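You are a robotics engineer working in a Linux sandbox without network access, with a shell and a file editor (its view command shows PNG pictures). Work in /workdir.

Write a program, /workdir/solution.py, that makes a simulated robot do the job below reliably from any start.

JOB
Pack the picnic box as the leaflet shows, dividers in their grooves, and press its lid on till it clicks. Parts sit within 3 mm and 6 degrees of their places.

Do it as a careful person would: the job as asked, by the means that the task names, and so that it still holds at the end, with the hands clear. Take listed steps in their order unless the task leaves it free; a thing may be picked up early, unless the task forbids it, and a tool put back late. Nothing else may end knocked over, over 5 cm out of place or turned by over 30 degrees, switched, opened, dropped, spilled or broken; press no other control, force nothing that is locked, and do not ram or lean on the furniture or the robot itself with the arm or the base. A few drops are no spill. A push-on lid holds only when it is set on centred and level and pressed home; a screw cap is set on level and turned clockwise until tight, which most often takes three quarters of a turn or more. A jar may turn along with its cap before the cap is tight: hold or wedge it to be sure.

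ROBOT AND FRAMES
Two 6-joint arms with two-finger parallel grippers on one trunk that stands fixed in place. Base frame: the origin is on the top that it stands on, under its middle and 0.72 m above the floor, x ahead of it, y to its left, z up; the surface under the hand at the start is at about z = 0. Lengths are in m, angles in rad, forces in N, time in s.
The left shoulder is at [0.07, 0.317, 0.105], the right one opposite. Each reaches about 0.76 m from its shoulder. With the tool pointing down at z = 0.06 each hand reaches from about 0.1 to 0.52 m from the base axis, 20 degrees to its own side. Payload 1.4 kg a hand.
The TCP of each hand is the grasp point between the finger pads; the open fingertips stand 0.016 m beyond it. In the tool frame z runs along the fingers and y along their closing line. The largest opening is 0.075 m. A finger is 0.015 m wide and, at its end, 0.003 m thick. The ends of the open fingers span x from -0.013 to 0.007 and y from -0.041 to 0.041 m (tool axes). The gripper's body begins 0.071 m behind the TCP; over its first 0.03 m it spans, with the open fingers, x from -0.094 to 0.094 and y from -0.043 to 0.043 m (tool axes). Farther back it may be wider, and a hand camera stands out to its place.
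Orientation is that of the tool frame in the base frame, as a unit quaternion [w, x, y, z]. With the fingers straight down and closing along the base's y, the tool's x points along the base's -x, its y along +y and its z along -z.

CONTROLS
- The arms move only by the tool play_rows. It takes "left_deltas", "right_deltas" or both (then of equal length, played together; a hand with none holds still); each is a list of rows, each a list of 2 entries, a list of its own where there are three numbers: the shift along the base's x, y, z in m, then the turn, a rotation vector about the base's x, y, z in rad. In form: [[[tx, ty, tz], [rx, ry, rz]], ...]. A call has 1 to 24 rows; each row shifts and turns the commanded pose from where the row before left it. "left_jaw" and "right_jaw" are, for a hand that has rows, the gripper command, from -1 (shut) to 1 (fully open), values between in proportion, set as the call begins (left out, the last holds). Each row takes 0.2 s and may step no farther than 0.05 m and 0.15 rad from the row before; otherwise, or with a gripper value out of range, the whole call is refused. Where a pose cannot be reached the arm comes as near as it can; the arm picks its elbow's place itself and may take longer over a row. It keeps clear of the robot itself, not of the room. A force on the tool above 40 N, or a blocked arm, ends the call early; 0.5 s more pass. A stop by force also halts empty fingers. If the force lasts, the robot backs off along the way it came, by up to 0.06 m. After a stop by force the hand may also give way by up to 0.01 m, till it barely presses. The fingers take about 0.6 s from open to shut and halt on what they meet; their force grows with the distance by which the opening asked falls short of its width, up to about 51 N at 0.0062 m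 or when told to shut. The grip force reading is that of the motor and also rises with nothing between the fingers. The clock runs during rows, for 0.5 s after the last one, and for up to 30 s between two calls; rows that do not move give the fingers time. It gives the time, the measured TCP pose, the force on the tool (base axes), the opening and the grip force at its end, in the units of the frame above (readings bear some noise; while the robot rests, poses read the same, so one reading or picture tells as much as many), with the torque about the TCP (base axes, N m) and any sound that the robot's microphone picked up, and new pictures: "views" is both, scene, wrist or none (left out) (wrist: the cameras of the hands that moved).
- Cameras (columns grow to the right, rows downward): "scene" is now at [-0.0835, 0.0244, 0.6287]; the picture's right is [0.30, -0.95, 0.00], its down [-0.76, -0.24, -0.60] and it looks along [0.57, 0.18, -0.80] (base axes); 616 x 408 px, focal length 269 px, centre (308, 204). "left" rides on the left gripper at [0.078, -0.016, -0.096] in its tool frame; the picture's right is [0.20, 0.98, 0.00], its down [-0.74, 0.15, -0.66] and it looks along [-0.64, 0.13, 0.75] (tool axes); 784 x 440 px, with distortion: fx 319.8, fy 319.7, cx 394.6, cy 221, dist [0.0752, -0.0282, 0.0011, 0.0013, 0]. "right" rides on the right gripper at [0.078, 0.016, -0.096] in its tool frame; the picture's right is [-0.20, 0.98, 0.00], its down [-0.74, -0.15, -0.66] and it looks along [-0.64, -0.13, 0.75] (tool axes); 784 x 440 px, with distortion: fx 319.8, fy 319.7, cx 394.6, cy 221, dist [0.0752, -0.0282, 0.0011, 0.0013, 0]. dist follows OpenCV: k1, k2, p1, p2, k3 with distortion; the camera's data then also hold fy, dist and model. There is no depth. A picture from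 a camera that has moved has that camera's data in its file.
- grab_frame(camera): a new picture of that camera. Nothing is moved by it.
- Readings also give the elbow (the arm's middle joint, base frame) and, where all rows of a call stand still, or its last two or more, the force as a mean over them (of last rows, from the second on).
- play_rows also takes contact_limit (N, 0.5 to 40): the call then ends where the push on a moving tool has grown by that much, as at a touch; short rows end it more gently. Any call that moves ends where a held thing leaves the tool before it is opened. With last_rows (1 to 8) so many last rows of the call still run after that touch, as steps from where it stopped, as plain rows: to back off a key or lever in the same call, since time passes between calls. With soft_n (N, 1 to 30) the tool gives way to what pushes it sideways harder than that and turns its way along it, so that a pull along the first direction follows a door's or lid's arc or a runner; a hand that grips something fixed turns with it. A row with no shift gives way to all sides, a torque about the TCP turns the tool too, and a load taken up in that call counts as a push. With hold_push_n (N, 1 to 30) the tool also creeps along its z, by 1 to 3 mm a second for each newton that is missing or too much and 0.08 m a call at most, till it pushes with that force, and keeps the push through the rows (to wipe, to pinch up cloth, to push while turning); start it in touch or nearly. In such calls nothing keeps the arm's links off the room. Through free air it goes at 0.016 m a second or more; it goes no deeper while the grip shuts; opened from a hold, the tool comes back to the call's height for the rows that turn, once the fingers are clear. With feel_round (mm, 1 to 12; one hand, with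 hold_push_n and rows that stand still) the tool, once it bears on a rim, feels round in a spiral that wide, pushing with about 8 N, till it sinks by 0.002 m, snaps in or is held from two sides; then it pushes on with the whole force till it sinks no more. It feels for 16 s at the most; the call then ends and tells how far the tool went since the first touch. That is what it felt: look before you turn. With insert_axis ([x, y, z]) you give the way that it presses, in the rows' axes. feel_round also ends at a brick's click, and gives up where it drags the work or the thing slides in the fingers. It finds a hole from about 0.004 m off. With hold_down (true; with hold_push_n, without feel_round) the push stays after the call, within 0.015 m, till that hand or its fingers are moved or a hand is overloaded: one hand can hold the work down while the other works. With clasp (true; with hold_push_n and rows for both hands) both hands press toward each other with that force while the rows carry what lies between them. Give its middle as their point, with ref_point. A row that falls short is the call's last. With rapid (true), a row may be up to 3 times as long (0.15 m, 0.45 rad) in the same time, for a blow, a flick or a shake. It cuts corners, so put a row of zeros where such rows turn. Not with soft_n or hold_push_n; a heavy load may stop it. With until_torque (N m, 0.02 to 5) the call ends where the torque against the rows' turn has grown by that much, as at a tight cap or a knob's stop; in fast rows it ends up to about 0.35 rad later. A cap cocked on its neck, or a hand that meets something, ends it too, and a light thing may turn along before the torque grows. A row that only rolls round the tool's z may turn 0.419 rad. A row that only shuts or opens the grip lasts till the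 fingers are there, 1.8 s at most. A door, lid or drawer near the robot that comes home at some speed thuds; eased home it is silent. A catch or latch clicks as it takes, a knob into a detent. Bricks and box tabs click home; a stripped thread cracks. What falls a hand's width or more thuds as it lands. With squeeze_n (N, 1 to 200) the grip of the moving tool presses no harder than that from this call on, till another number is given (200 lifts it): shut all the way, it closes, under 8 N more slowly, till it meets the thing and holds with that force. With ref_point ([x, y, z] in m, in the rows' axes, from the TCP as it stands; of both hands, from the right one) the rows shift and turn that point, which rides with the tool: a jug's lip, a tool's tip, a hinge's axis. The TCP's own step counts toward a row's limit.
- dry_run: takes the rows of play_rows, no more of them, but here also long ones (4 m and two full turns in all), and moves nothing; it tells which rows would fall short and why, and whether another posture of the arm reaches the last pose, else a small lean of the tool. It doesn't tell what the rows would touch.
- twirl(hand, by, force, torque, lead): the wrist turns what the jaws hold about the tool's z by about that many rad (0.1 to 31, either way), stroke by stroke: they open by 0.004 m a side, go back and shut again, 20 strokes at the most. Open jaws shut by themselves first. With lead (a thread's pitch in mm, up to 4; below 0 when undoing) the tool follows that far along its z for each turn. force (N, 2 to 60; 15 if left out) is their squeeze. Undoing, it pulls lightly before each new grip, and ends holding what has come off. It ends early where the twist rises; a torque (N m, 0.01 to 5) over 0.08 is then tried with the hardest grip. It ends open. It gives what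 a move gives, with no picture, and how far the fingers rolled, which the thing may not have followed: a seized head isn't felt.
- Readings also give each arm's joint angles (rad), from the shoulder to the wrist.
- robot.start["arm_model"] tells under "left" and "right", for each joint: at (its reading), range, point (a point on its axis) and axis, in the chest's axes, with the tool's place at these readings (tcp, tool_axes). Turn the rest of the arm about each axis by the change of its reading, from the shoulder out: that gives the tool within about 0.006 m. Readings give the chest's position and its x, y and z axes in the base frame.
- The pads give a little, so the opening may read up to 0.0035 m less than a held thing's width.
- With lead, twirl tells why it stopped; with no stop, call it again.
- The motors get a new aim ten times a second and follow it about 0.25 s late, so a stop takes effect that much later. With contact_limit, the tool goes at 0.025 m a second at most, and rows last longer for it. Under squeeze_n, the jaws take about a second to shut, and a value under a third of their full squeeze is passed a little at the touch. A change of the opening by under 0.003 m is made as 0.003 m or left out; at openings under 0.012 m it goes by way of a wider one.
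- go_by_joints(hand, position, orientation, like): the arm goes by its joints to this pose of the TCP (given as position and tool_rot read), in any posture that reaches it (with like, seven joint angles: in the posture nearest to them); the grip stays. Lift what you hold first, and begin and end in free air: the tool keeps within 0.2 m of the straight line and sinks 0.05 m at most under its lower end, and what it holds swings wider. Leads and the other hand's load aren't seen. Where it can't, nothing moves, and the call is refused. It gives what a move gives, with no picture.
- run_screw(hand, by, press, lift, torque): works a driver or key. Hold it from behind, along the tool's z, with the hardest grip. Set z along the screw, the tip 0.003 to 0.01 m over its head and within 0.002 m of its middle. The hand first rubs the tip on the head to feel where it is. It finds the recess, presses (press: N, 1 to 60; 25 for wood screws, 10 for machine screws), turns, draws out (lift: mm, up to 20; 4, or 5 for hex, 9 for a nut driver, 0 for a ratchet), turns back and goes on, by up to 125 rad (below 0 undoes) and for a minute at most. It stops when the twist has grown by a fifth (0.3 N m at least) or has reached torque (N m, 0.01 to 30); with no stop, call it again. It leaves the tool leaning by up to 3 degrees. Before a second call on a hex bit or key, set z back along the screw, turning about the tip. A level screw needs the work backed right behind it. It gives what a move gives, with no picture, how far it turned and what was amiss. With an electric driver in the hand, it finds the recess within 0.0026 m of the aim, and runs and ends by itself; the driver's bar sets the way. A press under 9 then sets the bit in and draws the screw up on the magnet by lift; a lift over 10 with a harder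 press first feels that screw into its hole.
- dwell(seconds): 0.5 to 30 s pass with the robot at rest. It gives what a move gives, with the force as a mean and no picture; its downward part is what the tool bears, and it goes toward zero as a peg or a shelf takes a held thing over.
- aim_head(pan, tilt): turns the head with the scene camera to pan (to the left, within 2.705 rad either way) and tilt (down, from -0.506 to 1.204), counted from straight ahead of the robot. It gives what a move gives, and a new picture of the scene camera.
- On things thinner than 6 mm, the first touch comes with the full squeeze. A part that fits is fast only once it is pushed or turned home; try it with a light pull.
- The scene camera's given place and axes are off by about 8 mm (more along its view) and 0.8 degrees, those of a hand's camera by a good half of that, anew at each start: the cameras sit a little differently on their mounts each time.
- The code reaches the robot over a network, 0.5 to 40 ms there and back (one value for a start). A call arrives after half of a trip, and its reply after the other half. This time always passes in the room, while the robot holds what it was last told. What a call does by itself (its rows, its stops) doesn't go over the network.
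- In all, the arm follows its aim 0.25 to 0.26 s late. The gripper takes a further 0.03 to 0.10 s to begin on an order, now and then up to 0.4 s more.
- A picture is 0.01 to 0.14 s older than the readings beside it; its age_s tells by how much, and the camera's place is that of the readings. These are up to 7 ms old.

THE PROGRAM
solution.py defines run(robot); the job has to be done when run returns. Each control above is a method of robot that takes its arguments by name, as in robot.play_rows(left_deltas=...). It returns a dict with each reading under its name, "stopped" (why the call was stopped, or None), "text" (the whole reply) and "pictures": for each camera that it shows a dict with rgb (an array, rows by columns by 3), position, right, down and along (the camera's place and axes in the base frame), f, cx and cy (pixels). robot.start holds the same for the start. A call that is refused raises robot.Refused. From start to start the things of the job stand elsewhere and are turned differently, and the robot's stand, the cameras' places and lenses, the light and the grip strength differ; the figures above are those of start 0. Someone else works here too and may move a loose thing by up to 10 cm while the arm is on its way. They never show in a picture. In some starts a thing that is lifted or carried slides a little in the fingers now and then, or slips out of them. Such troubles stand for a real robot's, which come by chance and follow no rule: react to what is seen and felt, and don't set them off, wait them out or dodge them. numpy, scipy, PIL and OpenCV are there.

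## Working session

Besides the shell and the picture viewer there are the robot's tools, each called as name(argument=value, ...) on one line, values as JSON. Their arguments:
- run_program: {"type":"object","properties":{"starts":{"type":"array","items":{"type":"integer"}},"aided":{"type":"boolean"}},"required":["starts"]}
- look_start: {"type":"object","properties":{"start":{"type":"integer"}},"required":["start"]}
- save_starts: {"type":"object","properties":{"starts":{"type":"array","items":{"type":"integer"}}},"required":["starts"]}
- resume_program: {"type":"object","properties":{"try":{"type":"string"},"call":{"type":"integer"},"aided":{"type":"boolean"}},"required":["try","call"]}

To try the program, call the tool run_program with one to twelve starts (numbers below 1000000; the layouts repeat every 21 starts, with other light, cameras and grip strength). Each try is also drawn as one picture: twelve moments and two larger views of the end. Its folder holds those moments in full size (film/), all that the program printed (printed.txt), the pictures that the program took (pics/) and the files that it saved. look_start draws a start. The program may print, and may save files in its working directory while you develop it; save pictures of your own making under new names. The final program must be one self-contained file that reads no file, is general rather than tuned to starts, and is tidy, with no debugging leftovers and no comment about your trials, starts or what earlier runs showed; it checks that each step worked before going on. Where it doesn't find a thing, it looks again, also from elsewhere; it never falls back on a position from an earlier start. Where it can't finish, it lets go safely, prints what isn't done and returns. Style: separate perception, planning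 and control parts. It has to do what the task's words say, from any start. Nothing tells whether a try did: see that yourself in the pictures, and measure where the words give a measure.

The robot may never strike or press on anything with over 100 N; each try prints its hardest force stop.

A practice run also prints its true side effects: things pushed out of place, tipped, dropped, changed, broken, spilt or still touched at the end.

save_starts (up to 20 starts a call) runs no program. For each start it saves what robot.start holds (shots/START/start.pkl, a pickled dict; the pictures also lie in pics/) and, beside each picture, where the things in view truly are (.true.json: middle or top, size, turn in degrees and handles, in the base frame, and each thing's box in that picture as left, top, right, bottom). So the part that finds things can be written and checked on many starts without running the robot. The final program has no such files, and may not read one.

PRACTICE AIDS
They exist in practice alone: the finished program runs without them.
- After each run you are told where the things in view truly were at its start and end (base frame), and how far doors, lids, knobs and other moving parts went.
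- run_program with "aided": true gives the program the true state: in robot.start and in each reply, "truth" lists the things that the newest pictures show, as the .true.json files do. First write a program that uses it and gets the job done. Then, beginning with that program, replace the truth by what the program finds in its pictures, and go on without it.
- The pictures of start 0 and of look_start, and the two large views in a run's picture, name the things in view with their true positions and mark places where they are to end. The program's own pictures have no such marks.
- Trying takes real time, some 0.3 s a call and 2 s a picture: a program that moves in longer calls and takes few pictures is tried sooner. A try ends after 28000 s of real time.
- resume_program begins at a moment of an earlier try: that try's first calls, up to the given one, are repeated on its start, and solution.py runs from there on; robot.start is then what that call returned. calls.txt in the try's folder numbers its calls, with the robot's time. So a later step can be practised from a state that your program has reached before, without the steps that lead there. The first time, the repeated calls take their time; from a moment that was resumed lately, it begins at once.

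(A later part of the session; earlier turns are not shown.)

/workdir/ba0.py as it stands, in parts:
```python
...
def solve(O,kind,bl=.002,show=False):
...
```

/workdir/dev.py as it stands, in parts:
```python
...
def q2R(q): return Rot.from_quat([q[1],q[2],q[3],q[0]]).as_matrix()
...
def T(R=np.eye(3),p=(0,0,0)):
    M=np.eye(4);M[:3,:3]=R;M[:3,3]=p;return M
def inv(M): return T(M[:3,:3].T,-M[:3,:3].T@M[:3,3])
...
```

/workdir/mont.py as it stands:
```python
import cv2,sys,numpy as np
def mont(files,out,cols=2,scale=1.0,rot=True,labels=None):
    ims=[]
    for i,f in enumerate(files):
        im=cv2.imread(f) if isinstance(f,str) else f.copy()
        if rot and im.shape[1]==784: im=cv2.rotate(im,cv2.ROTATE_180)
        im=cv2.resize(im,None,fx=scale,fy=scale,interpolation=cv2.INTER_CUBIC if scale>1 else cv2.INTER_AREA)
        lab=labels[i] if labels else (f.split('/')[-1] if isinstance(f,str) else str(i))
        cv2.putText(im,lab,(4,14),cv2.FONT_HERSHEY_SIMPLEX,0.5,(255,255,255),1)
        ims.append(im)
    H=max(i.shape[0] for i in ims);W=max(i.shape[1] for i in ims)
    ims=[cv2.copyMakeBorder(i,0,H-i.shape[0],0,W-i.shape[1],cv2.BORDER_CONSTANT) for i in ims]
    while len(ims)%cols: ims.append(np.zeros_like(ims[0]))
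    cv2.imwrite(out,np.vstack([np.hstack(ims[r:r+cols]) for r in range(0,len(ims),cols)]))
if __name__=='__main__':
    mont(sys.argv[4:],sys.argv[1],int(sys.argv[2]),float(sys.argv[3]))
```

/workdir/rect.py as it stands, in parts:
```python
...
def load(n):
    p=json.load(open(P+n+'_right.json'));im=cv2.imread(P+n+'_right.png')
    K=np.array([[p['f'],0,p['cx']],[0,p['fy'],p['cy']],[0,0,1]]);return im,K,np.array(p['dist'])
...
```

View /workdir/v/a.png

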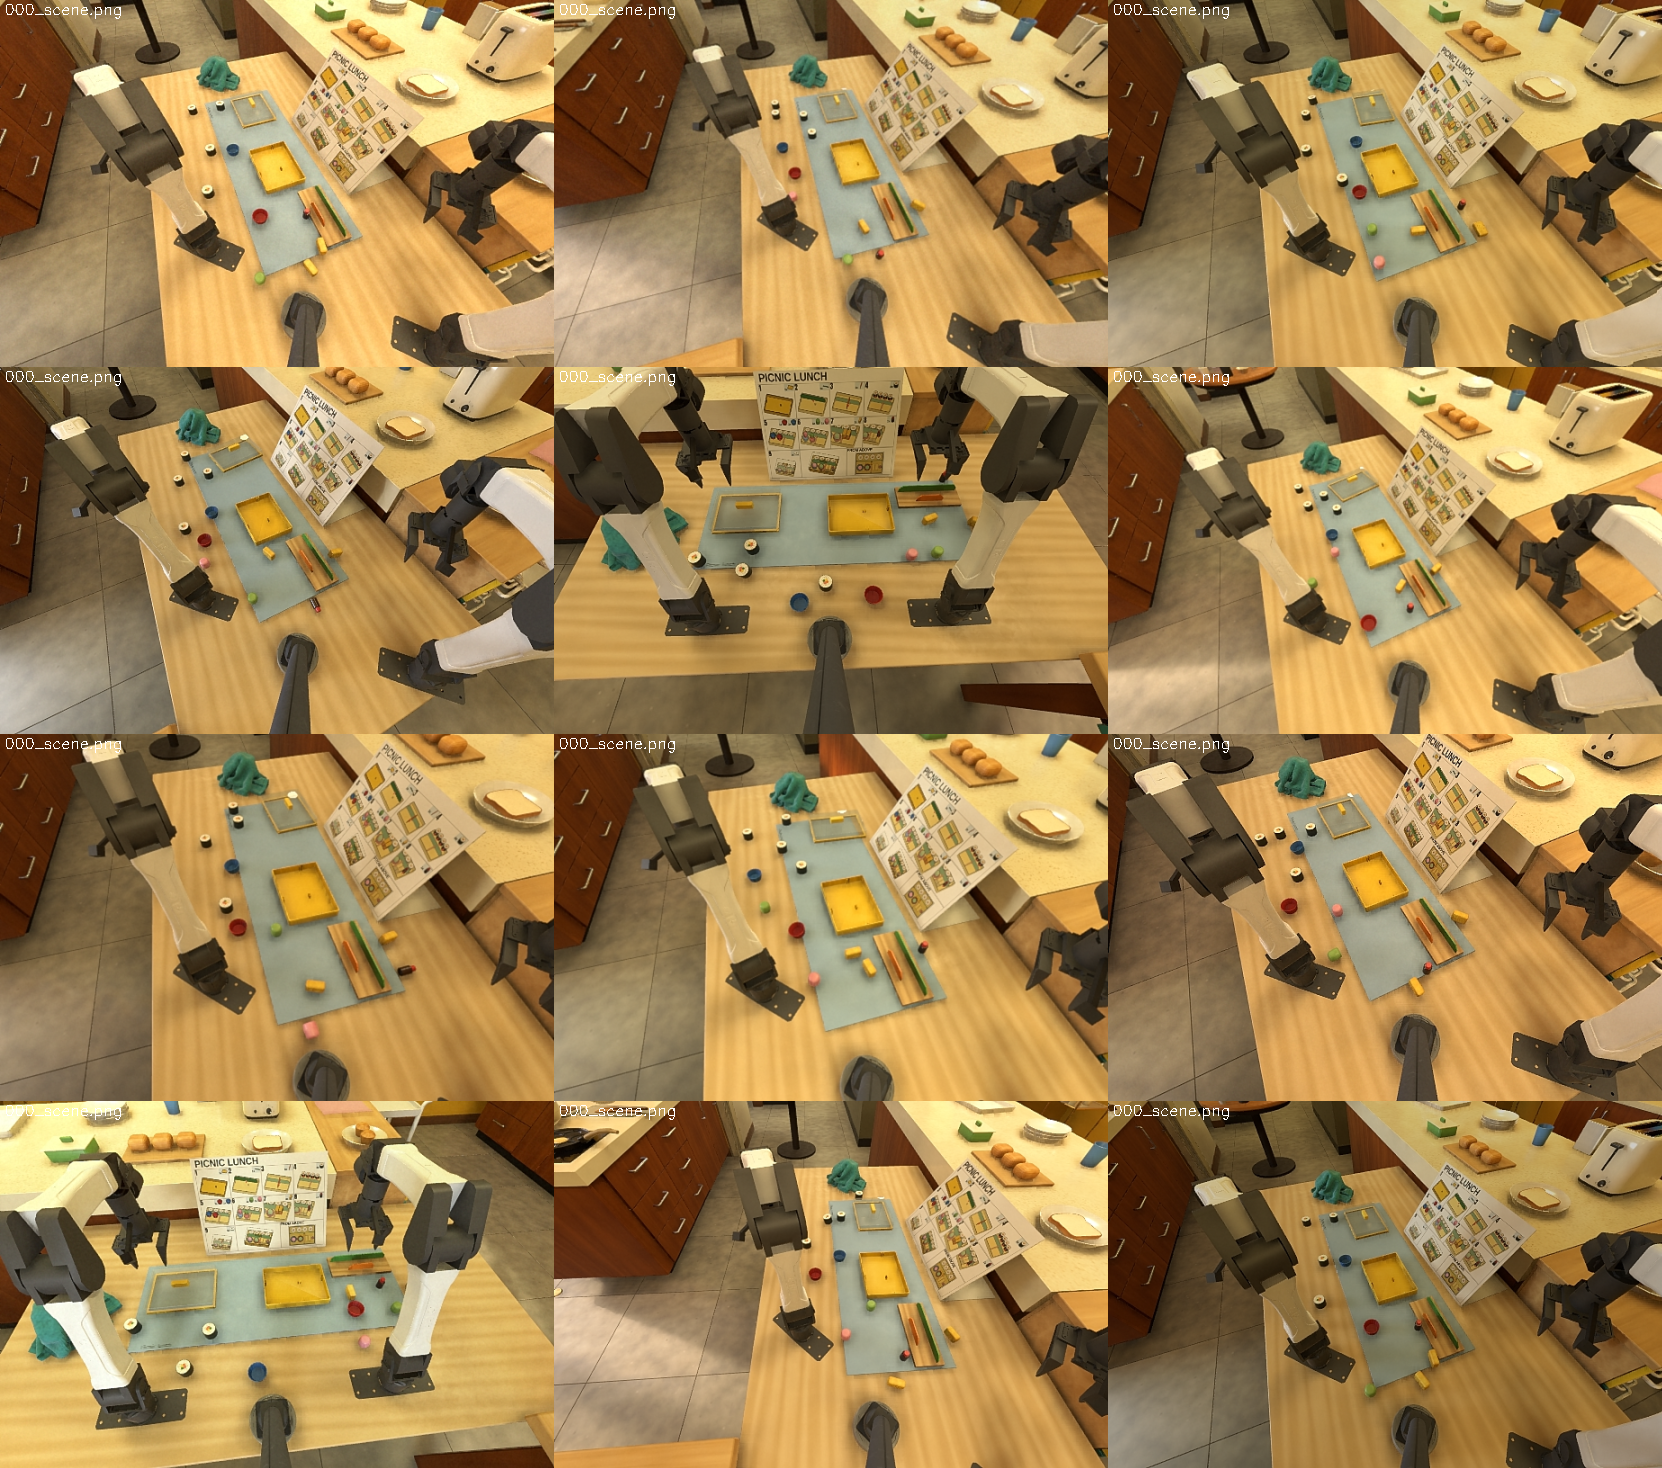

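```bash
mkdir -p /workdir/src && cd /workdir && cat > src/a_geom.py <<'E'
"""Pack the picnic box as its leaflet shows and press the lid on.

The file has five parts: geometry, the catalogue of parts, perception, planning and control.
Poses are 4 x 4 matrices, twists are (shift, turn), and lengths are in metres.
"""
import itertools
from dataclasses import dataclass

import cv2
import numpy as np
from scipy.spatial import ConvexHull
from scipy.spatial.transform import Rotation

MM = 1e-3
DEG = np.pi / 180


# ======================================================================================
# Geometry
# ======================================================================================

def norm(v):
    return np.sqrt((v * v).sum(-1))


def frame(rotation=np.eye(3), position=(0, 0, 0)):
    pose = np.eye(4)
    pose[:3, :3], pose[:3, 3] = rotation, position
    return pose


def shift(x=0.0, y=0.0, z=0.0):
    return frame(position=(x, y, z))


def turn(axis, angle):
    """Turn about the axis 0, 1 or 2; an array of angles gives an array of poses."""
    i, j = (axis + 1) % 3, (axis + 2) % 3
    pose = np.tile(np.eye(4), np.shape(angle) + (1, 1))
    pose[..., i, i] = pose[..., j, j] = np.cos(angle)
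    pose[..., j, i], pose[..., i, j] = np.sin(angle), -np.sin(angle)
    return pose


def inverse(pose):
    return np.linalg.inv(pose)


def carry(pose, points):
    return points @ np.swapaxes(pose[..., :3, :3], -1, -2) + pose[..., None, :3, 3]


def rotvec(rotation):
    return Rotation.from_matrix(rotation).as_rotvec()


def twisted(twist):
    return frame(cv2.Rodrigues(np.array(twist[3:], float))[0], twist[:3])


def twist_of(pose):
    return np.r_[pose[:3, 3], rotvec(pose[:3, :3])]


def step_between(start, end):
    """Shift and turn, in the outer axes, that lead from one pose to the other."""
    return np.r_[end[:3, 3] - start[:3, 3], rotvec(end[:3, :3] @ start[:3, :3].T)]


def stepped(pose, step):
    return frame(twisted(step)[:3, :3] @ pose[:3, :3], pose[:3, 3] + step[:3])


def adjoint(pose):
    rotation = pose[:3, :3]
    out = np.zeros((6, 6))
    out[:3, :3] = out[3:, 3:] = rotation
    out[:3, 3:] = np.cross(pose[:3, 3], rotation.T).T
    return out


def spread(shifts, turns):
    """Standard deviations of a twist, given in millimetres and degrees."""
    return np.r_[np.ones(3) * shifts * MM, np.ones(3) * turns * DEG]


E
cat > src/b_parts.py <<'E'
# ======================================================================================
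# Catalogue: the robot's build, the parts, and the plan on the leaflet
# ======================================================================================

class Solid:
    """A convex piece, stacked from rounded rectangles (z, half x, half y, corner[, x, y]) in mm."""

    def __init__(self, paint, layers, wall=0.0, at=(0, 0)):
        self.paint, self.wall = paint, wall * MM
        self.layers = np.array([(*row, *at)[:6] for row in layers], float) * MM
        angle = np.concatenate([np.linspace(k, k + 1, 9) for k in range(4)]) * np.pi / 2
        side = np.repeat([(1, 1), (-1, 1), (-1, -1), (1, -1)], 9, axis=0)
        ring = np.c_[np.cos(angle), np.sin(angle)]
        points = np.vstack([np.c_[side * (hx - r, hy - r) + ring * r + (x, y), np.full(36, z)]
                            for z, hx, hy, r, x, y in self.layers])
        hull = ConvexHull(points)
        self.points = points[hull.vertices]
        self.planes = np.unique(hull.equations.round(6), axis=0)
        self.low, self.high = points.min(0), points.max(0)
        self.centre, self.radius = (self.low + self.high) / 2, norm(self.high - self.low) / 2

    def distance(self, points):
        """Signed distance of points from the surface."""
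        z = points[..., 2]
        hx, hy, r, x, y = (np.interp(z, self.layers[:, 0], c) for c in self.layers.T[1:])
        side = _corner_distance(abs(points[..., 0] - x) - hx + r, abs(points[..., 1] - y) - hy + r) - r
        if self.wall:
            side = abs(side + self.wall / 2) - self.wall / 2
        return _corner_distance(side, np.maximum(z - self.high[2], self.low[2] - z))

    def blocks(self, eye, points, margin):
        """Which sight lines from the eye to the points pass through this piece."""
        room = margin - self.planes[:, :3] @ eye - self.planes[:, 3]
        rate = (points - eye) @ self.planes[:, :3].T
        with np.errstate(divide="ignore", invalid="ignore"):
            reach = room / rate
        enter = np.where(rate < 0, reach, 0).max(1)
        hit = enter < np.where(rate > 0, reach, 1).min(1).clip(max=1)
        if self.wall:
            entry = eye + (points - eye) * enter[:, None]
            hit &= self.distance(entry) < 2 * margin + 0.5 * MM
        return hit


def _corner_distance(a, b):
    return np.hypot(a.clip(0), b.clip(0)) + np.maximum(a, b).clip(max=0)


def block(paint, hx, hy, low, high, corner=0.0, edge=0.0, **more):
    """A box or cylinder whose top and bottom edges are rounded by edge."""
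    arc = [(edge * (1 - np.cos(a)), edge * (1 - np.sin(a))) for a in np.linspace(0, np.pi / 2, 4 if edge else 1)]
    rows = [(low + up, cut) for up, cut in arc] + [(high - up, cut) for up, cut in arc[::-1]]
    return Solid(paint, [(z, hx - cut, hy - cut, max(corner - cut, 0)) for z, cut in rows], **more)


def lathe(paint, profile, **more):
    return Solid(paint, [(z, r, r, r) for z, r in profile], **more)


@dataclass(eq=False)
class Kind:
    name: str
    solids: list
    is_round: bool = False
    topples: tuple = ()     # angles about its y axis at which it can also rest

    def __post_init__(self):
        self.points = np.vstack([s.points for s in self.solids])
        self.half = self.points.max(0)[:2]
        self.height = self.points[:, 2].max()
        self.middle = np.array([0, 0, self.height / 2])
        self.radius = norm(self.points - self.middle).max()


def divider(name, paint, half):
    return Kind(name, [Solid(paint, [(0, half, 1.5, 0), (22, half, 1.5, 0), (34, half - 12, 1.5, 0)])])


def cup(name, paint):
    return Kind(name, [lathe(paint, [(0, 17.5), (23, 23.2)], wall=1.5)], True, (180,))


def cake(name, paint):
    profile = [(0, 8), (2, 11.2), (6, 13.7), (11, 14.9), (16, 15.1), (21, 14.6), (26, 13), (29.5, 10), (31, 6)]
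    return Kind(name, [lathe(paint, profile)], True, (90,))


FLOOR = 3 * MM
MAT = Kind("mat", [block("mat", 400, 150, 0, 6)])
LEAFLET = Kind("leaflet", [block("paper", 210, 1, 0, 297)])
RACK = Kind("rack", [block("wood", 100, 40, 0, 12)])
CLOTH = Kind("cloth", [block("teal", 70, 70, 0, 45, 70, 20)], True)
BOX = Kind("box", [block("yellow", 95, 69, 0, 26, 5, 1, wall=3)])
LID = Kind("lid", [block("yellow", 25, 8, 35, 49, 2, 2)]
           + [block("yellow", 98.5, 1.5, 0, 8, at=(0, y)) for y in (-71, 71)]
           + [block("yellow", 1.5, 72.5, 0, 8, at=(x, 0)) for x in (-97, 97)]
           + [block("clear", 96, 70, 8, 35)])
LONG_DIVIDER, SHORT_DIVIDER = divider("long divider", "green", 91.5), divider("short divider", "orange", 41)
ROLL = Kind("roll", [block("dark", 18, 18, 0, 30, 18, 1), lathe("rice", [(29.9, 16.8), (30, 16.8)])], True, (90,))
BLUE_CUP, RED_CUP = cup("blue cup", "blue"), cup("red cup", "red")
PINK_CAKE, GREEN_CAKE = cake("pink cake", "pink"), cake("green cake", "lime")
OMELETTE = Kind("omelette", [block("yellow", 9.5, 21, 0, 29, 4, 4)], False, (90,))
BOTTLE = Kind("bottle", [block("dark", 10.5, 10.5, 0, 29, 10.5, 1), lathe("red", [(29, 6.5), (39, 6.5)])], True, (90,))

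# The finger's section along the tool's z: (z, back x, inner y, outer y); its front is at x = 5.
FINGER = np.array([(16, -5.1, 0, 2.5), (7, -13.7, 0, 4.4), (-2, -21.3, 0.1, 5.6), (-18, -36.4, 1.3, 10.1),
                   (-34, -50.7, 2.2, 17), (-47, -66.3, 3.3, 22.4), (-55, -92.5, 3.2, 25.8)])


def finger(side):
    rows = [(z, (5 - back) / 2, (outer - inner) / 2, 0, (5 + back) / 2, side * (outer + inner) / 2)
            for z, back, inner, outer in FINGER[::-1]]
    return [Solid("grey", pair) for pair in zip(rows, rows[1:])]


# Hue in degrees, saturation and value of each paint, as (none, full, full, none) bounds.
PAINTS = {
    "mat": (None, (-1, 0, 0.2, 0.33), (0.2, 0.3, 0.8, 0.95)),
    "paper": (None, (-1, 0, 0.25, 0.38), (0.4, 0.55, 2, 3)),
    "rice": (None, (-1, 0, 0.36, 0.5), (0.35, 0.5, 2, 3)),
    "grey": (None, (-1, 0, 0.4, 0.9), (-1, 0, 0.33, 0.48)),
    "dark": (None, None, (-1, 0, 0.2, 0.32)),
    "yellow": ((31, 37, 58, 66), (0.5, 0.68, 2, 3), (0.2, 0.32, 2, 3)),
    "orange": ((12, 18, 29, 34), (0.62, 0.76, 2, 3), (0.15, 0.28, 2, 3)),
    "red": ((-20, -10, 12, 19), (0.5, 0.64, 2, 3), (0.1, 0.2, 2, 3)),
    "pink": ((-30, -15, 14, 23), (0.15, 0.25, 0.56, 0.68), (0.3, 0.45, 2, 3)),
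    "lime": ((55, 63, 90, 105), (0.25, 0.38, 0.8, 0.95), (0.18, 0.3, 2, 3)),
    "green": ((58, 68, 125, 140), (0.35, 0.52, 2, 3), (0.06, 0.12, 0.65, 0.85)),
    "teal": ((130, 145, 180, 190), (0.3, 0.45, 2, 3), (0.08, 0.15, 0.7, 0.9)),
    "blue": ((180, 195, 235, 250), (0.15, 0.28, 2, 3), (0.05, 0.1, 0.55, 0.7)),
}
MAT_COLOUR = np.array([150.0, 160.0, 160.0])


E
cat > src/c_image.py <<'E'
# ======================================================================================
# Perception: pictures and outlines
# ======================================================================================

class Picture:
    """A white-balanced picture with its lens."""

    def __init__(self, data, gain):
        self.raw = data["rgb"]
        self.rgb = self.raw.astype("f4") * gain.astype("f4")
        self.focal = np.array([data["f"], data.get("fy", data["f"])])
        self.centre = np.array([data["cx"], data["cy"]])
        self.dist = np.array(data.get("dist", np.zeros(5)), float)
        self.size = np.array(self.raw.shape[1::-1])
        self.hsv = cv2.split(cv2.cvtColor(cv2.GaussianBlur(self.rgb, (3, 3), 0.6) / 255, cv2.COLOR_RGB2HSV))
        self.hsv[0][self.hsv[0] > 300] -= 360
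        self.field = 1.15 * (self.rays(np.array([(0, 0), self.size]))[:, :2] ** 2).sum(1).max()
        self._paints = {}

    def paint(self, name):
        """How well each pixel matches the paint, from 0 to 1."""
        if name not in self._paints:
            match = np.ones(self.raw.shape[:2], "f4")
            for channel, bounds in zip(self.hsv, PAINTS[name]):
                if bounds:
                    a, b, c, d = bounds
                    match *= np.minimum((channel - a) / (b - a), (d - channel) / (d - c)).clip(0, 1)
            self._paints[name] = match
        return self._paints[name]

    def pixels(self, points):
        """Pixels of points given in the camera's frame."""
        xy = points[..., :2] / points[..., 2:].clip(1e-4)
        x, y = xy[..., 0], xy[..., 1]
        k1, k2, p1, p2, k3 = self.dist
        r2 = np.minimum(x * x + y * y, self.field)
        tangential = np.stack([2 * p1 * x * y + p2 * (r2 + 2 * x * x), p1 * (r2 + 2 * y * y) + 2 * p2 * x * y], -1)
        radial = 1 + r2 * (k1 + r2 * (k2 + r2 * k3))
        return (xy * radial[..., None] + tangential * (r2 < self.field)[..., None]) * self.focal + self.centre

    def rays(self, pixels):
        flat = ((pixels - self.centre) / self.focal).reshape(-1, 1, 2).astype(float)
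        xy = cv2.undistortPoints(flat, np.eye(3), self.dist).reshape(-1, 2)
        return np.c_[xy, np.ones(len(xy))]

    def shows(self, pixels, border=4):
        return ((pixels > border) & (pixels < self.size - 1 - border)).all(-1)


def probe(image, pixels):
    pixels = pixels.astype("f4")
    return cv2.remap(image, pixels[..., 0], pixels[..., 1], cv2.INTER_LINEAR, borderMode=cv2.BORDER_REPLICATE)


def in_front(points, near=0.02):
    """The corners of a convex piece, cut off just before the camera."""
    ahead = points[:, 2] > near
    if ahead.all() or not ahead.any():
        return points[ahead]
    a, b = points[ahead][:, None], points[~ahead][None]
    cuts = a + (b - a) * (a[..., 2:] - near) / (a[..., 2:] - b[..., 2:])
    return np.vstack([points[ahead], cuts.reshape(-1, 3)])


def silhouette(picture, solid, pose, spacing):
    """Points on a piece's outline (camera frame) and their outward normals in the picture."""
    corners = in_front(carry(pose, solid.points))
    if len(corners) < 3:
        return np.zeros((0, 3)), np.zeros((0, 2))
    flat = corners[:, :2] / corners[:, 2:]
    ring = cv2.convexHull(flat.astype("f4"), returnPoints=False).ravel()
    ring = np.r_[ring, ring[0]]
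    length = np.r_[0, np.cumsum(norm(np.diff(flat[ring], axis=0)))] * picture.focal[0]
    along = np.arange(0.3, length[-1], np.clip(length[-1] / 40, 1, spacing))
    i = np.searchsorted(length, along, "right") - 1
    a, b = corners[ring[i]], corners[ring[i + 1]]
    t = ((along - length[i]) / (length[i + 1] - length[i]))[:, None]
    t = t / b[:, 2:] / ((1 - t) / a[:, 2:] + t / b[:, 2:])
    points = a + (b - a) * t
    pixels = picture.pixels(points)
    tangent = picture.pixels(points + (b - a) * 1e-3) - pixels
    normals = tangent[:, ::-1] * (1, -1) / norm(tangent)[:, None].clip(1e-12)
    keep = picture.shows(pixels)
    return points[keep], normals[keep]


def hidden(points, others, margin):
    """Which points (camera frame) lie behind one of the (solid, pose) pairs."""
    covered = np.zeros(len(points), bool)
    for solid, pose in others:
        centre = pose[:3, :3] @ solid.centre + pose[:3, 3]
        nearest = points * (points @ centre / (points * points).sum(1)).clip(0, 1)[:, None]
        near = (norm(nearest - centre) < solid.radius + margin) & ~covered
        if near.any():
            back = inverse(pose)
            covered[near] = solid.blocks(back[:3, 3], carry(back, points[near]), margin)
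    return covered


class Outline:
    """The visible outline of a thing in a picture, as points fixed to the thing."""

    def __init__(self, picture, solids, pose, others, spacing=4.0):
        self.picture = picture
        solids = [s for s in solids if s.paint in PAINTS]
        found = []
        for solid in solids:
            points, normals = silhouette(picture, solid, pose, spacing)
            beside = points + np.c_[normals, np.zeros(len(points))] * points[:, 2:] * 2 / picture.focal[0]
            mates = [(s, pose) for s in solids if s is not solid]
            alike = [(s, p) for s, p in mates if s.paint == solid.paint]
            alike += [(s, p) for s, p in others if {s.paint, solid.paint} == {"dark", "grey"}]
            keep = ~hidden(points, mates, -0.3 * MM) & ~hidden(beside * 3, alike, 0.0)
            keep &= ~hidden(points * (1 - 4 * MM / norm(points))[:, None], others, 0.8 * MM)
            found.append((points[keep], normals[keep], np.full(keep.sum(), solid.paint)))
        points, self.normals, self.paints = (np.concatenate(c) for c in zip(*found))
        self.points = carry(inverse(pose), points)
        self.pixels = picture.pixels(points)

    def __len__(self):
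        return len(self.points)

    def paint_at(self, pixels):
        """The match of each point's own paint at pixels shaped (points, any, 2)."""
        match = np.zeros(pixels.shape[:2], "f4")
        for name in set(self.paints):
            rows = self.paints == name
            match[rows] = probe(self.picture.paint(name), pixels[rows])
        return match

    def contrast(self, offsets, gap):
        """How well the outline parts its paint from the rest when moved by each offset."""
        pixels, across = self.pixels[:, None] + offsets, self.normals[:, None] * gap
        return (self.paint_at(pixels - across) - self.paint_at(pixels + across)).mean(0)

    def slopes(self, pose):
        """How far each point moves outward, in pixels, per twist of the thing."""
        moves = np.concatenate([np.broadcast_to(np.eye(3)[:, None], (3, len(self), 3)),
                                np.cross(np.eye(3)[:, None], self.points)])
        moved = self.picture.pixels(carry(pose, self.points + 1e-5 * moves))
        return ((moved - self.picture.pixels(carry(pose, self.points))) * self.normals).sum(-1).T / 1e-5

    def edges(self, reach):
        """The likeliest edge within reach pixels of each point: its pixel and its strength."""
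        limit = np.ceil(reach.max()) + 2
        steps = np.arange(-limit, limit + 0.1, 0.5)
        lines = self.pixels[:, None] + self.normals[:, None] * steps[:, None]
        sideways = self.normals[:, None, ::-1] * (1, -1)
        colour = sum(probe(self.picture.rgb, lines + sideways * k) for k in (-1, 0, 1)) / 3
        match = self.paint_at(lines)
        change = colour[:, 2:] - colour[:, :-2]
        jump = norm(change)
        middle, steps = jump[:, 3:-3], steps[4:-4]
        peak = (middle >= jump[:, 2:-4]) & (middle > jump[:, 4:-2]) & self.picture.shows(lines[:, 4:-4], 2)
        inside = np.maximum(match[:, :-8], match[:, 2:-6])
        strength = peak * inside * (1 - 0.75 * match[:, 8:]) * (middle / 14).clip(0, 1)
        best = (strength * (1 - 0.7 * (steps / reach[:, None]) ** 2).clip(0)).argmax(1)
        rows, window = np.arange(len(self)), np.arange(-3, 4)
        near = change[rows[:, None], best[:, None] + 3 + window]
        weight = (near * near[:, 3:4]).sum(-1)
        weight = (weight - 0.4 * weight[:, 3:4]).clip(0) + 1e-9
        offset = steps[best] + 0.5 * (weight * window).sum(1) / weight.sum(1)
        return self.pixels + self.normals * offset[:, None], strength[rows, best] * (abs(steps[best]) < reach)


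@dataclass
class Match:
    """A thing's pose in the camera's frame, and what the edges alone say of its twist."""
    pose: np.ndarray
    information: np.ndarray
    pull: np.ndarray
    support: float
    count: int


def slide_onto(picture, kind, pose, others, reach):
    """Move a pose across the picture to where its outline fits best; gives (pose, contrast)."""
    outline = Outline(picture, kind.solids, pose, others, spacing=8.0)
    if len(outline) < 8:
        return pose, 0.0
    offset = np.zeros(2)
    for pitch in (max(reach / 10, 1.0), max(reach / 40, 0.5)):
        span = np.arange(-reach, reach + 0.01, pitch)
        offsets = np.stack(np.meshgrid(span, span), -1).reshape(-1, 2)
        scores = outline.contrast(offset + offsets, max(1.2, 0.7 * pitch))
        best = np.argmax(scores * (1 - 0.1 * (norm(offsets) / reach) ** 2))
        offset, reach = offset + offsets[best], pitch
    middle = carry(pose, outline.points).mean(0)
    ray = picture.rays(picture.pixels(middle) + offset)[0]
    return shift(*(ray * norm(middle) / norm(ray) - middle)) @ pose, scores[best]


def fit(picture, solids, expected, covariance, others, start=None, rounds=6):
    """Fit an outline to the edges in a picture, given a Gaussian belief about its pose."""
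    pose = expected if start is None else start
    prior = np.zeros((7, 7))
    prior[:6, :6], prior[6, 6] = np.linalg.inv(covariance + 1e-12 * np.eye(6)), 1 / 0.25 ** 2
    widest, swell, match = 60.0 if start is None else 10.0, 0.0, None
    for _ in range(rounds):
        outline = Outline(picture, solids, pose, others)
        if len(outline) < 8:
            return None
        slopes = outline.slopes(pose)
        reach = (3 * np.sqrt(((slopes @ covariance) * slopes).sum(1)) + 1.5).clip(2.5, widest)
        edges, strength = outline.edges(reach)
        slopes = np.c_[slopes, np.ones(len(outline))]
        for scale in np.geomspace(reach.mean() / 2, max(reach.mean() / 8, 0.35), 5):
            miss = ((edges - picture.pixels(carry(pose, outline.points))) * outline.normals).sum(1) - swell
            weight = strength / (1 + (miss / scale) ** 2 / 2) ** 2 / (0.3 + scale) ** 2
            information, pull = slopes.T @ (slopes * weight[:, None]), slopes.T @ (weight * miss)
            away = np.r_[twist_of(inverse(expected) @ pose), swell]
            step = np.linalg.solve(information + prior, pull - prior @ away)
            pose, swell = pose @ twisted(step[:6]), swell + step[6]
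        pull += information @ away
        share = information[:6, 6] / (information[6, 6] + prior[6, 6])
        match = Match(pose, information[:6, :6] - np.outer(share, information[6, :6]), pull[:6] - share * pull[6],
                      np.mean((abs(miss) < 1.0) & (strength > 0.1)), len(outline))
        match.dbg = outline, edges, strength, miss, swell  #DEV
        if reach.max() <= 2.5 and abs(slopes @ step).max() < 0.15:
            break
        widest = max(2.5, min(widest, reach.max()) / 2.2)
    return match


E
cat > build.py <<'E'
import glob,sys
src=''.join(open(f).read() for f in sorted(glob.glob('/workdir/src/*.py')))
open('/workdir/main.py','w').write(src)
if len(sys.argv)>1:
    open(sys.argv[1],'w').write(''.join(l for l in src.splitlines(True) if '#DEV' not in l).rstrip()+'\n')
E
cat > t_fing.py <<'E'
from main import *
import pickle,glob,time
from mont import mont
from dev import q2R
np.set_printoptions(linewidth=200,suppress=True,precision=2)
def campose(p):
    U,_,V=np.linalg.svd(np.array([p['right'],p['down'],p['along']]).T);return frame(U@V,p['position'])
def fingers(F,w):
    out=[]
    for side in(-1,1):
        rows=[(z,(fr-back)/2,(o-i)/2,0,(fr+back)/2,side*((o+i)/2+w*500)) for z,back,i,o,fr in F[::-1]]
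        out+=[Solid('grey',p) for p in zip(rows,rows[1:])]
    return out
def draw(pic,m,im=None):
    im=cv2.cvtColor(pic.rgb.clip(0,255).astype('u1'),cv2.COLOR_RGB2BGR) if im is None else im
    o,e,s,miss,sw=m.dbg
    for u,k,d in zip(o.pixels,s,miss): cv2.circle(im,tuple(np.round(u).astype(int)),1,(0,255,0) if k>.1 and abs(d)<.5 else (255,255,0) if k>.1 and abs(d)<1 else (0,0,255),-1)
    return im
if __name__=='__main__':
    F=np.c_[FINGER,np.full(7,5.)];ims=[];res=[]
    for d in sorted(glob.glob('shots/*'),key=lambda s:int(s[6:])):
        st=pickle.load(open(d+'/start.pkl','rb'))
        for h in('left','right'):
            p=st['pictures'][h];pic=Picture(p,np.array([.9,1,1.1]));mount=inverse(frame(q2R(st[h+'_tool_rot']),st[h+'_position']))@campose(p)
            A=adjoint(mount);S=A@np.diag(spread(3,.5)**2)@A.T;t=time.time()
            m=fit(pic,fingers(F,st[h+'_grip_width']),inverse(mount),S,[],rounds=7)
            e=twist_of(inverse(mount)@inverse(m.pose));tl=twist_of(mount@m.pose)
            res.append(np.r_[h=='left',m.support,tl[:3]*1e3,tl[3:]/DEG,e[:3]*1e3,e[3:]/DEG,mount[:3,3]*1e3,st[h+'_grip_width']*1e3,time.time()-t]);ims.append(draw(pic,m))
    res=np.array(res)
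    for k in(0,1): print(res[res[:,0]==k].mean(0),'\n',res[res[:,0]==k].std(0))
    print(np.sort(res[:,1]))
    mont(ims[8:12],'v/a.png',2,1)
E
python3 build.py && python3 t_fing.py
```

```text
[  0.     0.62   1.34  -0.24  -0.86  -0.21   0.08  -0.03   0.88   0.13   1.47  -0.12  -0.17  -0.1   78.21  16.18 -96.12  75.01   0.2 ] 
 [0.   0.1  3.5  2.76 3.61 0.43 0.25 0.24 2.43 2.39 4.47 0.28 0.37 0.29 0.38 0.33 0.18 0.07 0.02]
[  1.     0.53   2.04   0.09  -2.64   0.09  -0.23  -0.16  -0.53   0.21   3.3    0.21   0.     0.21  78.34 -16.14 -95.88  75.01   0.21] 
 [0.   0.13 3.53 2.96 2.99 0.59 0.38 0.37 2.75 2.54 3.75 0.42 0.55 0.4  0.25 0.23 0.24 0.07 0.03]
[0.34 0.36 0.37 0.38 0.38 0.4  0.4  0.41 0.41 0.41 0.42 0.43 0.44 0.45 0.45 0.46 0.46 0.47 0.47 0.47 0.48 0.48 0.48 0.48 0.49 0.49 0.49 0.49 0.5  0.5  0.5  0.51 0.51 0.51 0.52 0.52 0.52 0.53 0.53
 0.53 0.55 0.55 0.62 0.64 0.65 0.65 0.65 0.66 0.67 0.67 0.67 0.67 0.68 0.68 0.68 0.68 0.69 0.69 0.69 0.69 0.69 0.7  0.7  0.7  0.71 0.71 0.71 0.71 0.72 0.72 0.72 0.72 0.73 0.73 0.73 0.73 0.74 0.74
 0.75 0.76]
```

View /workdir/v/a.png

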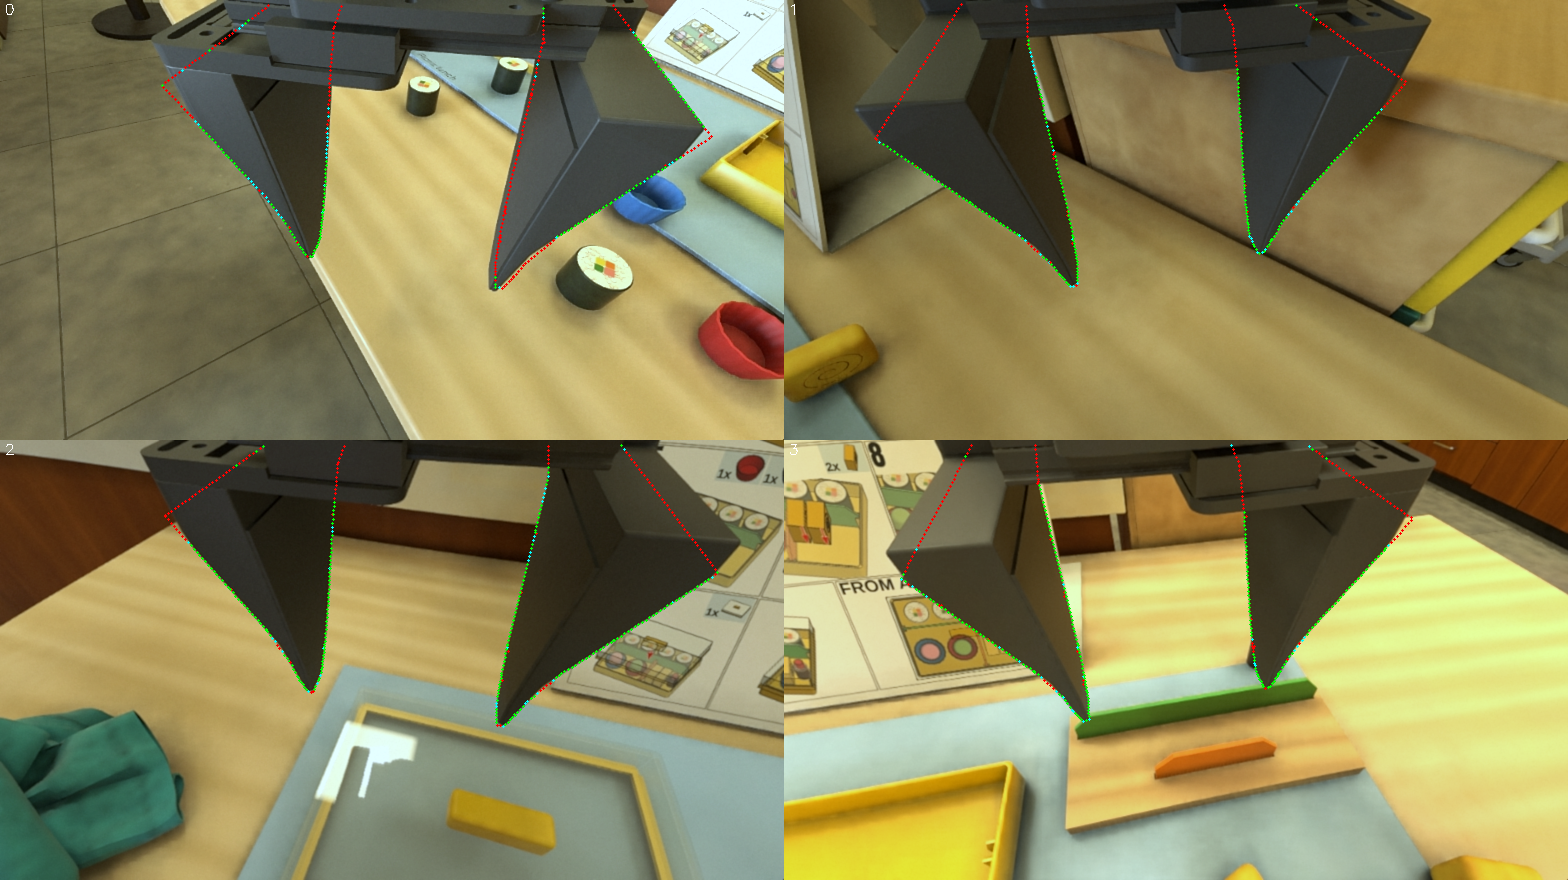

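```bash
cd /workdir && cat > t_fing2.py <<'E'
from t_fing import *
Z=np.array([16,14,11,7,2,-4,-11,-18,-26,-34,-42.]);F0=np.c_[FINGER,np.full(7,5.)]
F=np.c_[Z,np.array([np.interp(Z,F0[::-1,0],c[::-1]) for c in F0.T[1:]]).T];F0=F.copy();n=len(Z)
groups=[]
for d in sorted(glob.glob('shots/*'),key=lambda s:int(s[6:])):
    st=pickle.load(open(d+'/start.pkl','rb'))
    for h in('left','right'): groups.append([(st,h)])
for run,ix in(('007_start17',range(1,30)),('006_start26',range(1,41,4))):
    log=pickle.load(open(f'runs/{run}/log.pkl','rb'))
    for h in('left','right'):
        g=[(log[i],h) for i in ix if i<len(log) and h in log[i]['pictures'] and h+'_grip_width' in log[i]]
        print(run,h,[r[h+'_grip_width'] for r,_ in g]);groups.append(g)
G=[]
for g in groups:
    items=[]
    for r,h in g:
        p=r['pictures'][h];mount=inverse(frame(q2R(r[h+'_tool_rot']),r[h+'_position']))@campose(p)
        if r[h+'_grip_width']>.002: items.append([p,r[h+'_grip_width']])
    if items: G.append(dict(items=items,mount=mount,start=None))
for it in range(4):
    H=np.zeros((4*n+1,)*2);g_=np.zeros(4*n+1);sup=[];tl=[];cache={};ims=[];allm=[]
    for gr in G:
        mount=gr['mount'];A=adjoint(mount);S=A@np.diag(spread(3,.45)**2)@A.T;Hh=np.zeros((4*n+7,)*2);gg=np.zeros(4*n+7);used=0
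        for p,w in gr['items']:
            pic=Picture(p,np.array([.9,1,1.1]));w=round(w,4)
            if w not in cache: cache[w]=fingers(F,w)
            m=fit(pic,cache[w],inverse(mount),S,[],rounds=7,start=gr['start'])
            if m is None: continue
            o,e,s,miss,sw=m.dbg;P=o.points*1e3;low=P[:,2]>F[-1,0]+.01;good=np.mean((abs(miss[low])<.8)&(s[low]>.1));sup.append(good)
            if len(ims)<12: ims.append(draw(pic,m))
            if good<.7: continue
            gr['start']=m.pose;used+=1;tl.append(twist_of(mount@m.pose));allm.append(miss[low&(s>.1)])
            sl=o.slopes(m.pose);side=np.sign(P[:,1]);B=np.array([np.interp(P[:,2],F[::-1,0],np.eye(n)[k][::-1]) for k in range(n)]).T;c=B@F
            fx=((P[:,0]-c[:,1])/(c[:,4]-c[:,1])).clip(0,1);fy=((abs(P[:,1])-w*500-c[:,2])/(c[:,3]-c[:,2])).clip(0,1)
            Jm=np.c_[sl,np.hstack([B*(sl[:,0]*(1-fx))[:,None],B*(sl[:,1]*side*(1-fy))[:,None],B*(sl[:,1]*side*fy)[:,None],B*(sl[:,0]*fx)[:,None],(B[:,0]*sl[:,2])[:,None]])*1e-3]
            W=low*s/(1+(miss/.6)**2)/.5**2;y=miss+sw+sl@twist_of(mount@m.pose)
            Hh+=Jm.T@(Jm*W[:,None]);gg+=Jm.T@(W*y)
        if not used: continue
        Hh[:6,:6]+=np.linalg.inv(S);K=Hh[6:,:6]@np.linalg.inv(Hh[:6,:6]);H+=Hh[6:,6:]-K@Hh[:6,6:];g_+=gg[6:]-K@gg[:6]
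    D=np.diff(np.eye(n),axis=0);Pr=np.zeros_like(H);Pr[:4*n,:4*n]=np.kron(np.eye(4),np.eye(n)/3**2+D.T@D/.25**2);Pr[-1,-1]=1/1.**2
    Pr[n:2*n,n:2*n]+=D.T@D/.08**2;Pr[3*n:4*n,3*n:4*n]+=D.T@D/.08**2
    cur=np.r_[(F-F0)[:,1:].T.ravel(),F[0,0]-F0[0,0]];d=np.linalg.solve(H+Pr,g_-Pr@cur);F[:,1:]+=d[:-1].reshape(4,n).T;F[0,0]=max(F[0,0]+d[-1],14.2)
    tl=np.array(tl);print(it,len(tl),np.percentile(sup,[10,50,90]),np.median(abs(np.concatenate(allm))),tl[:70].mean(0)*[1e3,1e3,1e3,57,57,57],tl[:70].std(0)*[1e3,1e3,1e3,57,57,57])
print(F.round(1).tolist());mont(ims[8:12],'v/a.png',2,1)
E
python3 t_fing2.py
```

```text
007_start17 left [0.0751, 0.0561, 0.0381, 0.019, 0.0, 0.0748]
007_start17 right [0.0751, 0.0561, 0.0381, 0.019, 0.0, 0.0751]
006_start26 left [0.075, 0.0, 0.075]
006_start26 right [0.075, 0.015, 0.075, 0.075, 0.075]
0 93 [0.75 0.8  0.83] 0.2074849613972053 [1.28 0.03 0.89 0.1  0.14 0.13] [3.45 2.93 4.32 0.29 0.23 0.23]
1 95 [0.81 0.84 0.87] 0.1392558682428725 [0.69 0.   1.31 0.1  0.21 0.12] [3.53 2.94 4.31 0.32 0.25 0.25]
2 95 [0.84 0.87 0.89] 0.1390696030530988 [1.06 0.   1.46 0.1  0.32 0.11] [3.52 2.93 4.26 0.34 0.24 0.25]
3 94 [0.85 0.88 0.91] 0.13799055868045204 [1.32 0.   1.62 0.1  0.46 0.11] [3.52 2.93 4.22 0.35 0.23 0.26]
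[[14.2, -3.6, 0.0, 2.4, 4.5], [14.0, -5.6, -0.1, 3.0, 4.5], [11.0, -7.5, -0.4, 3.5, 4.4], [7.0, -11.6, -0.2, 4.3, 4.4], [2.0, -16.4, -0.2, 5.2, 4.4], [-4.0, -21.8, 0.1, 6.3, 4.4], [-11.0, -28.3, 0.6, 7.6, 4.4], [-18.0, -34.8, 1.1, 10.0, 4.6], [-26.0, -42.1, 1.6, 13.5, 4.7], [-34.0, -49.0, 2.1, 16.9, 4.7], [-42.0, -57.7, 2.9, 20.4, 4.6]]
```

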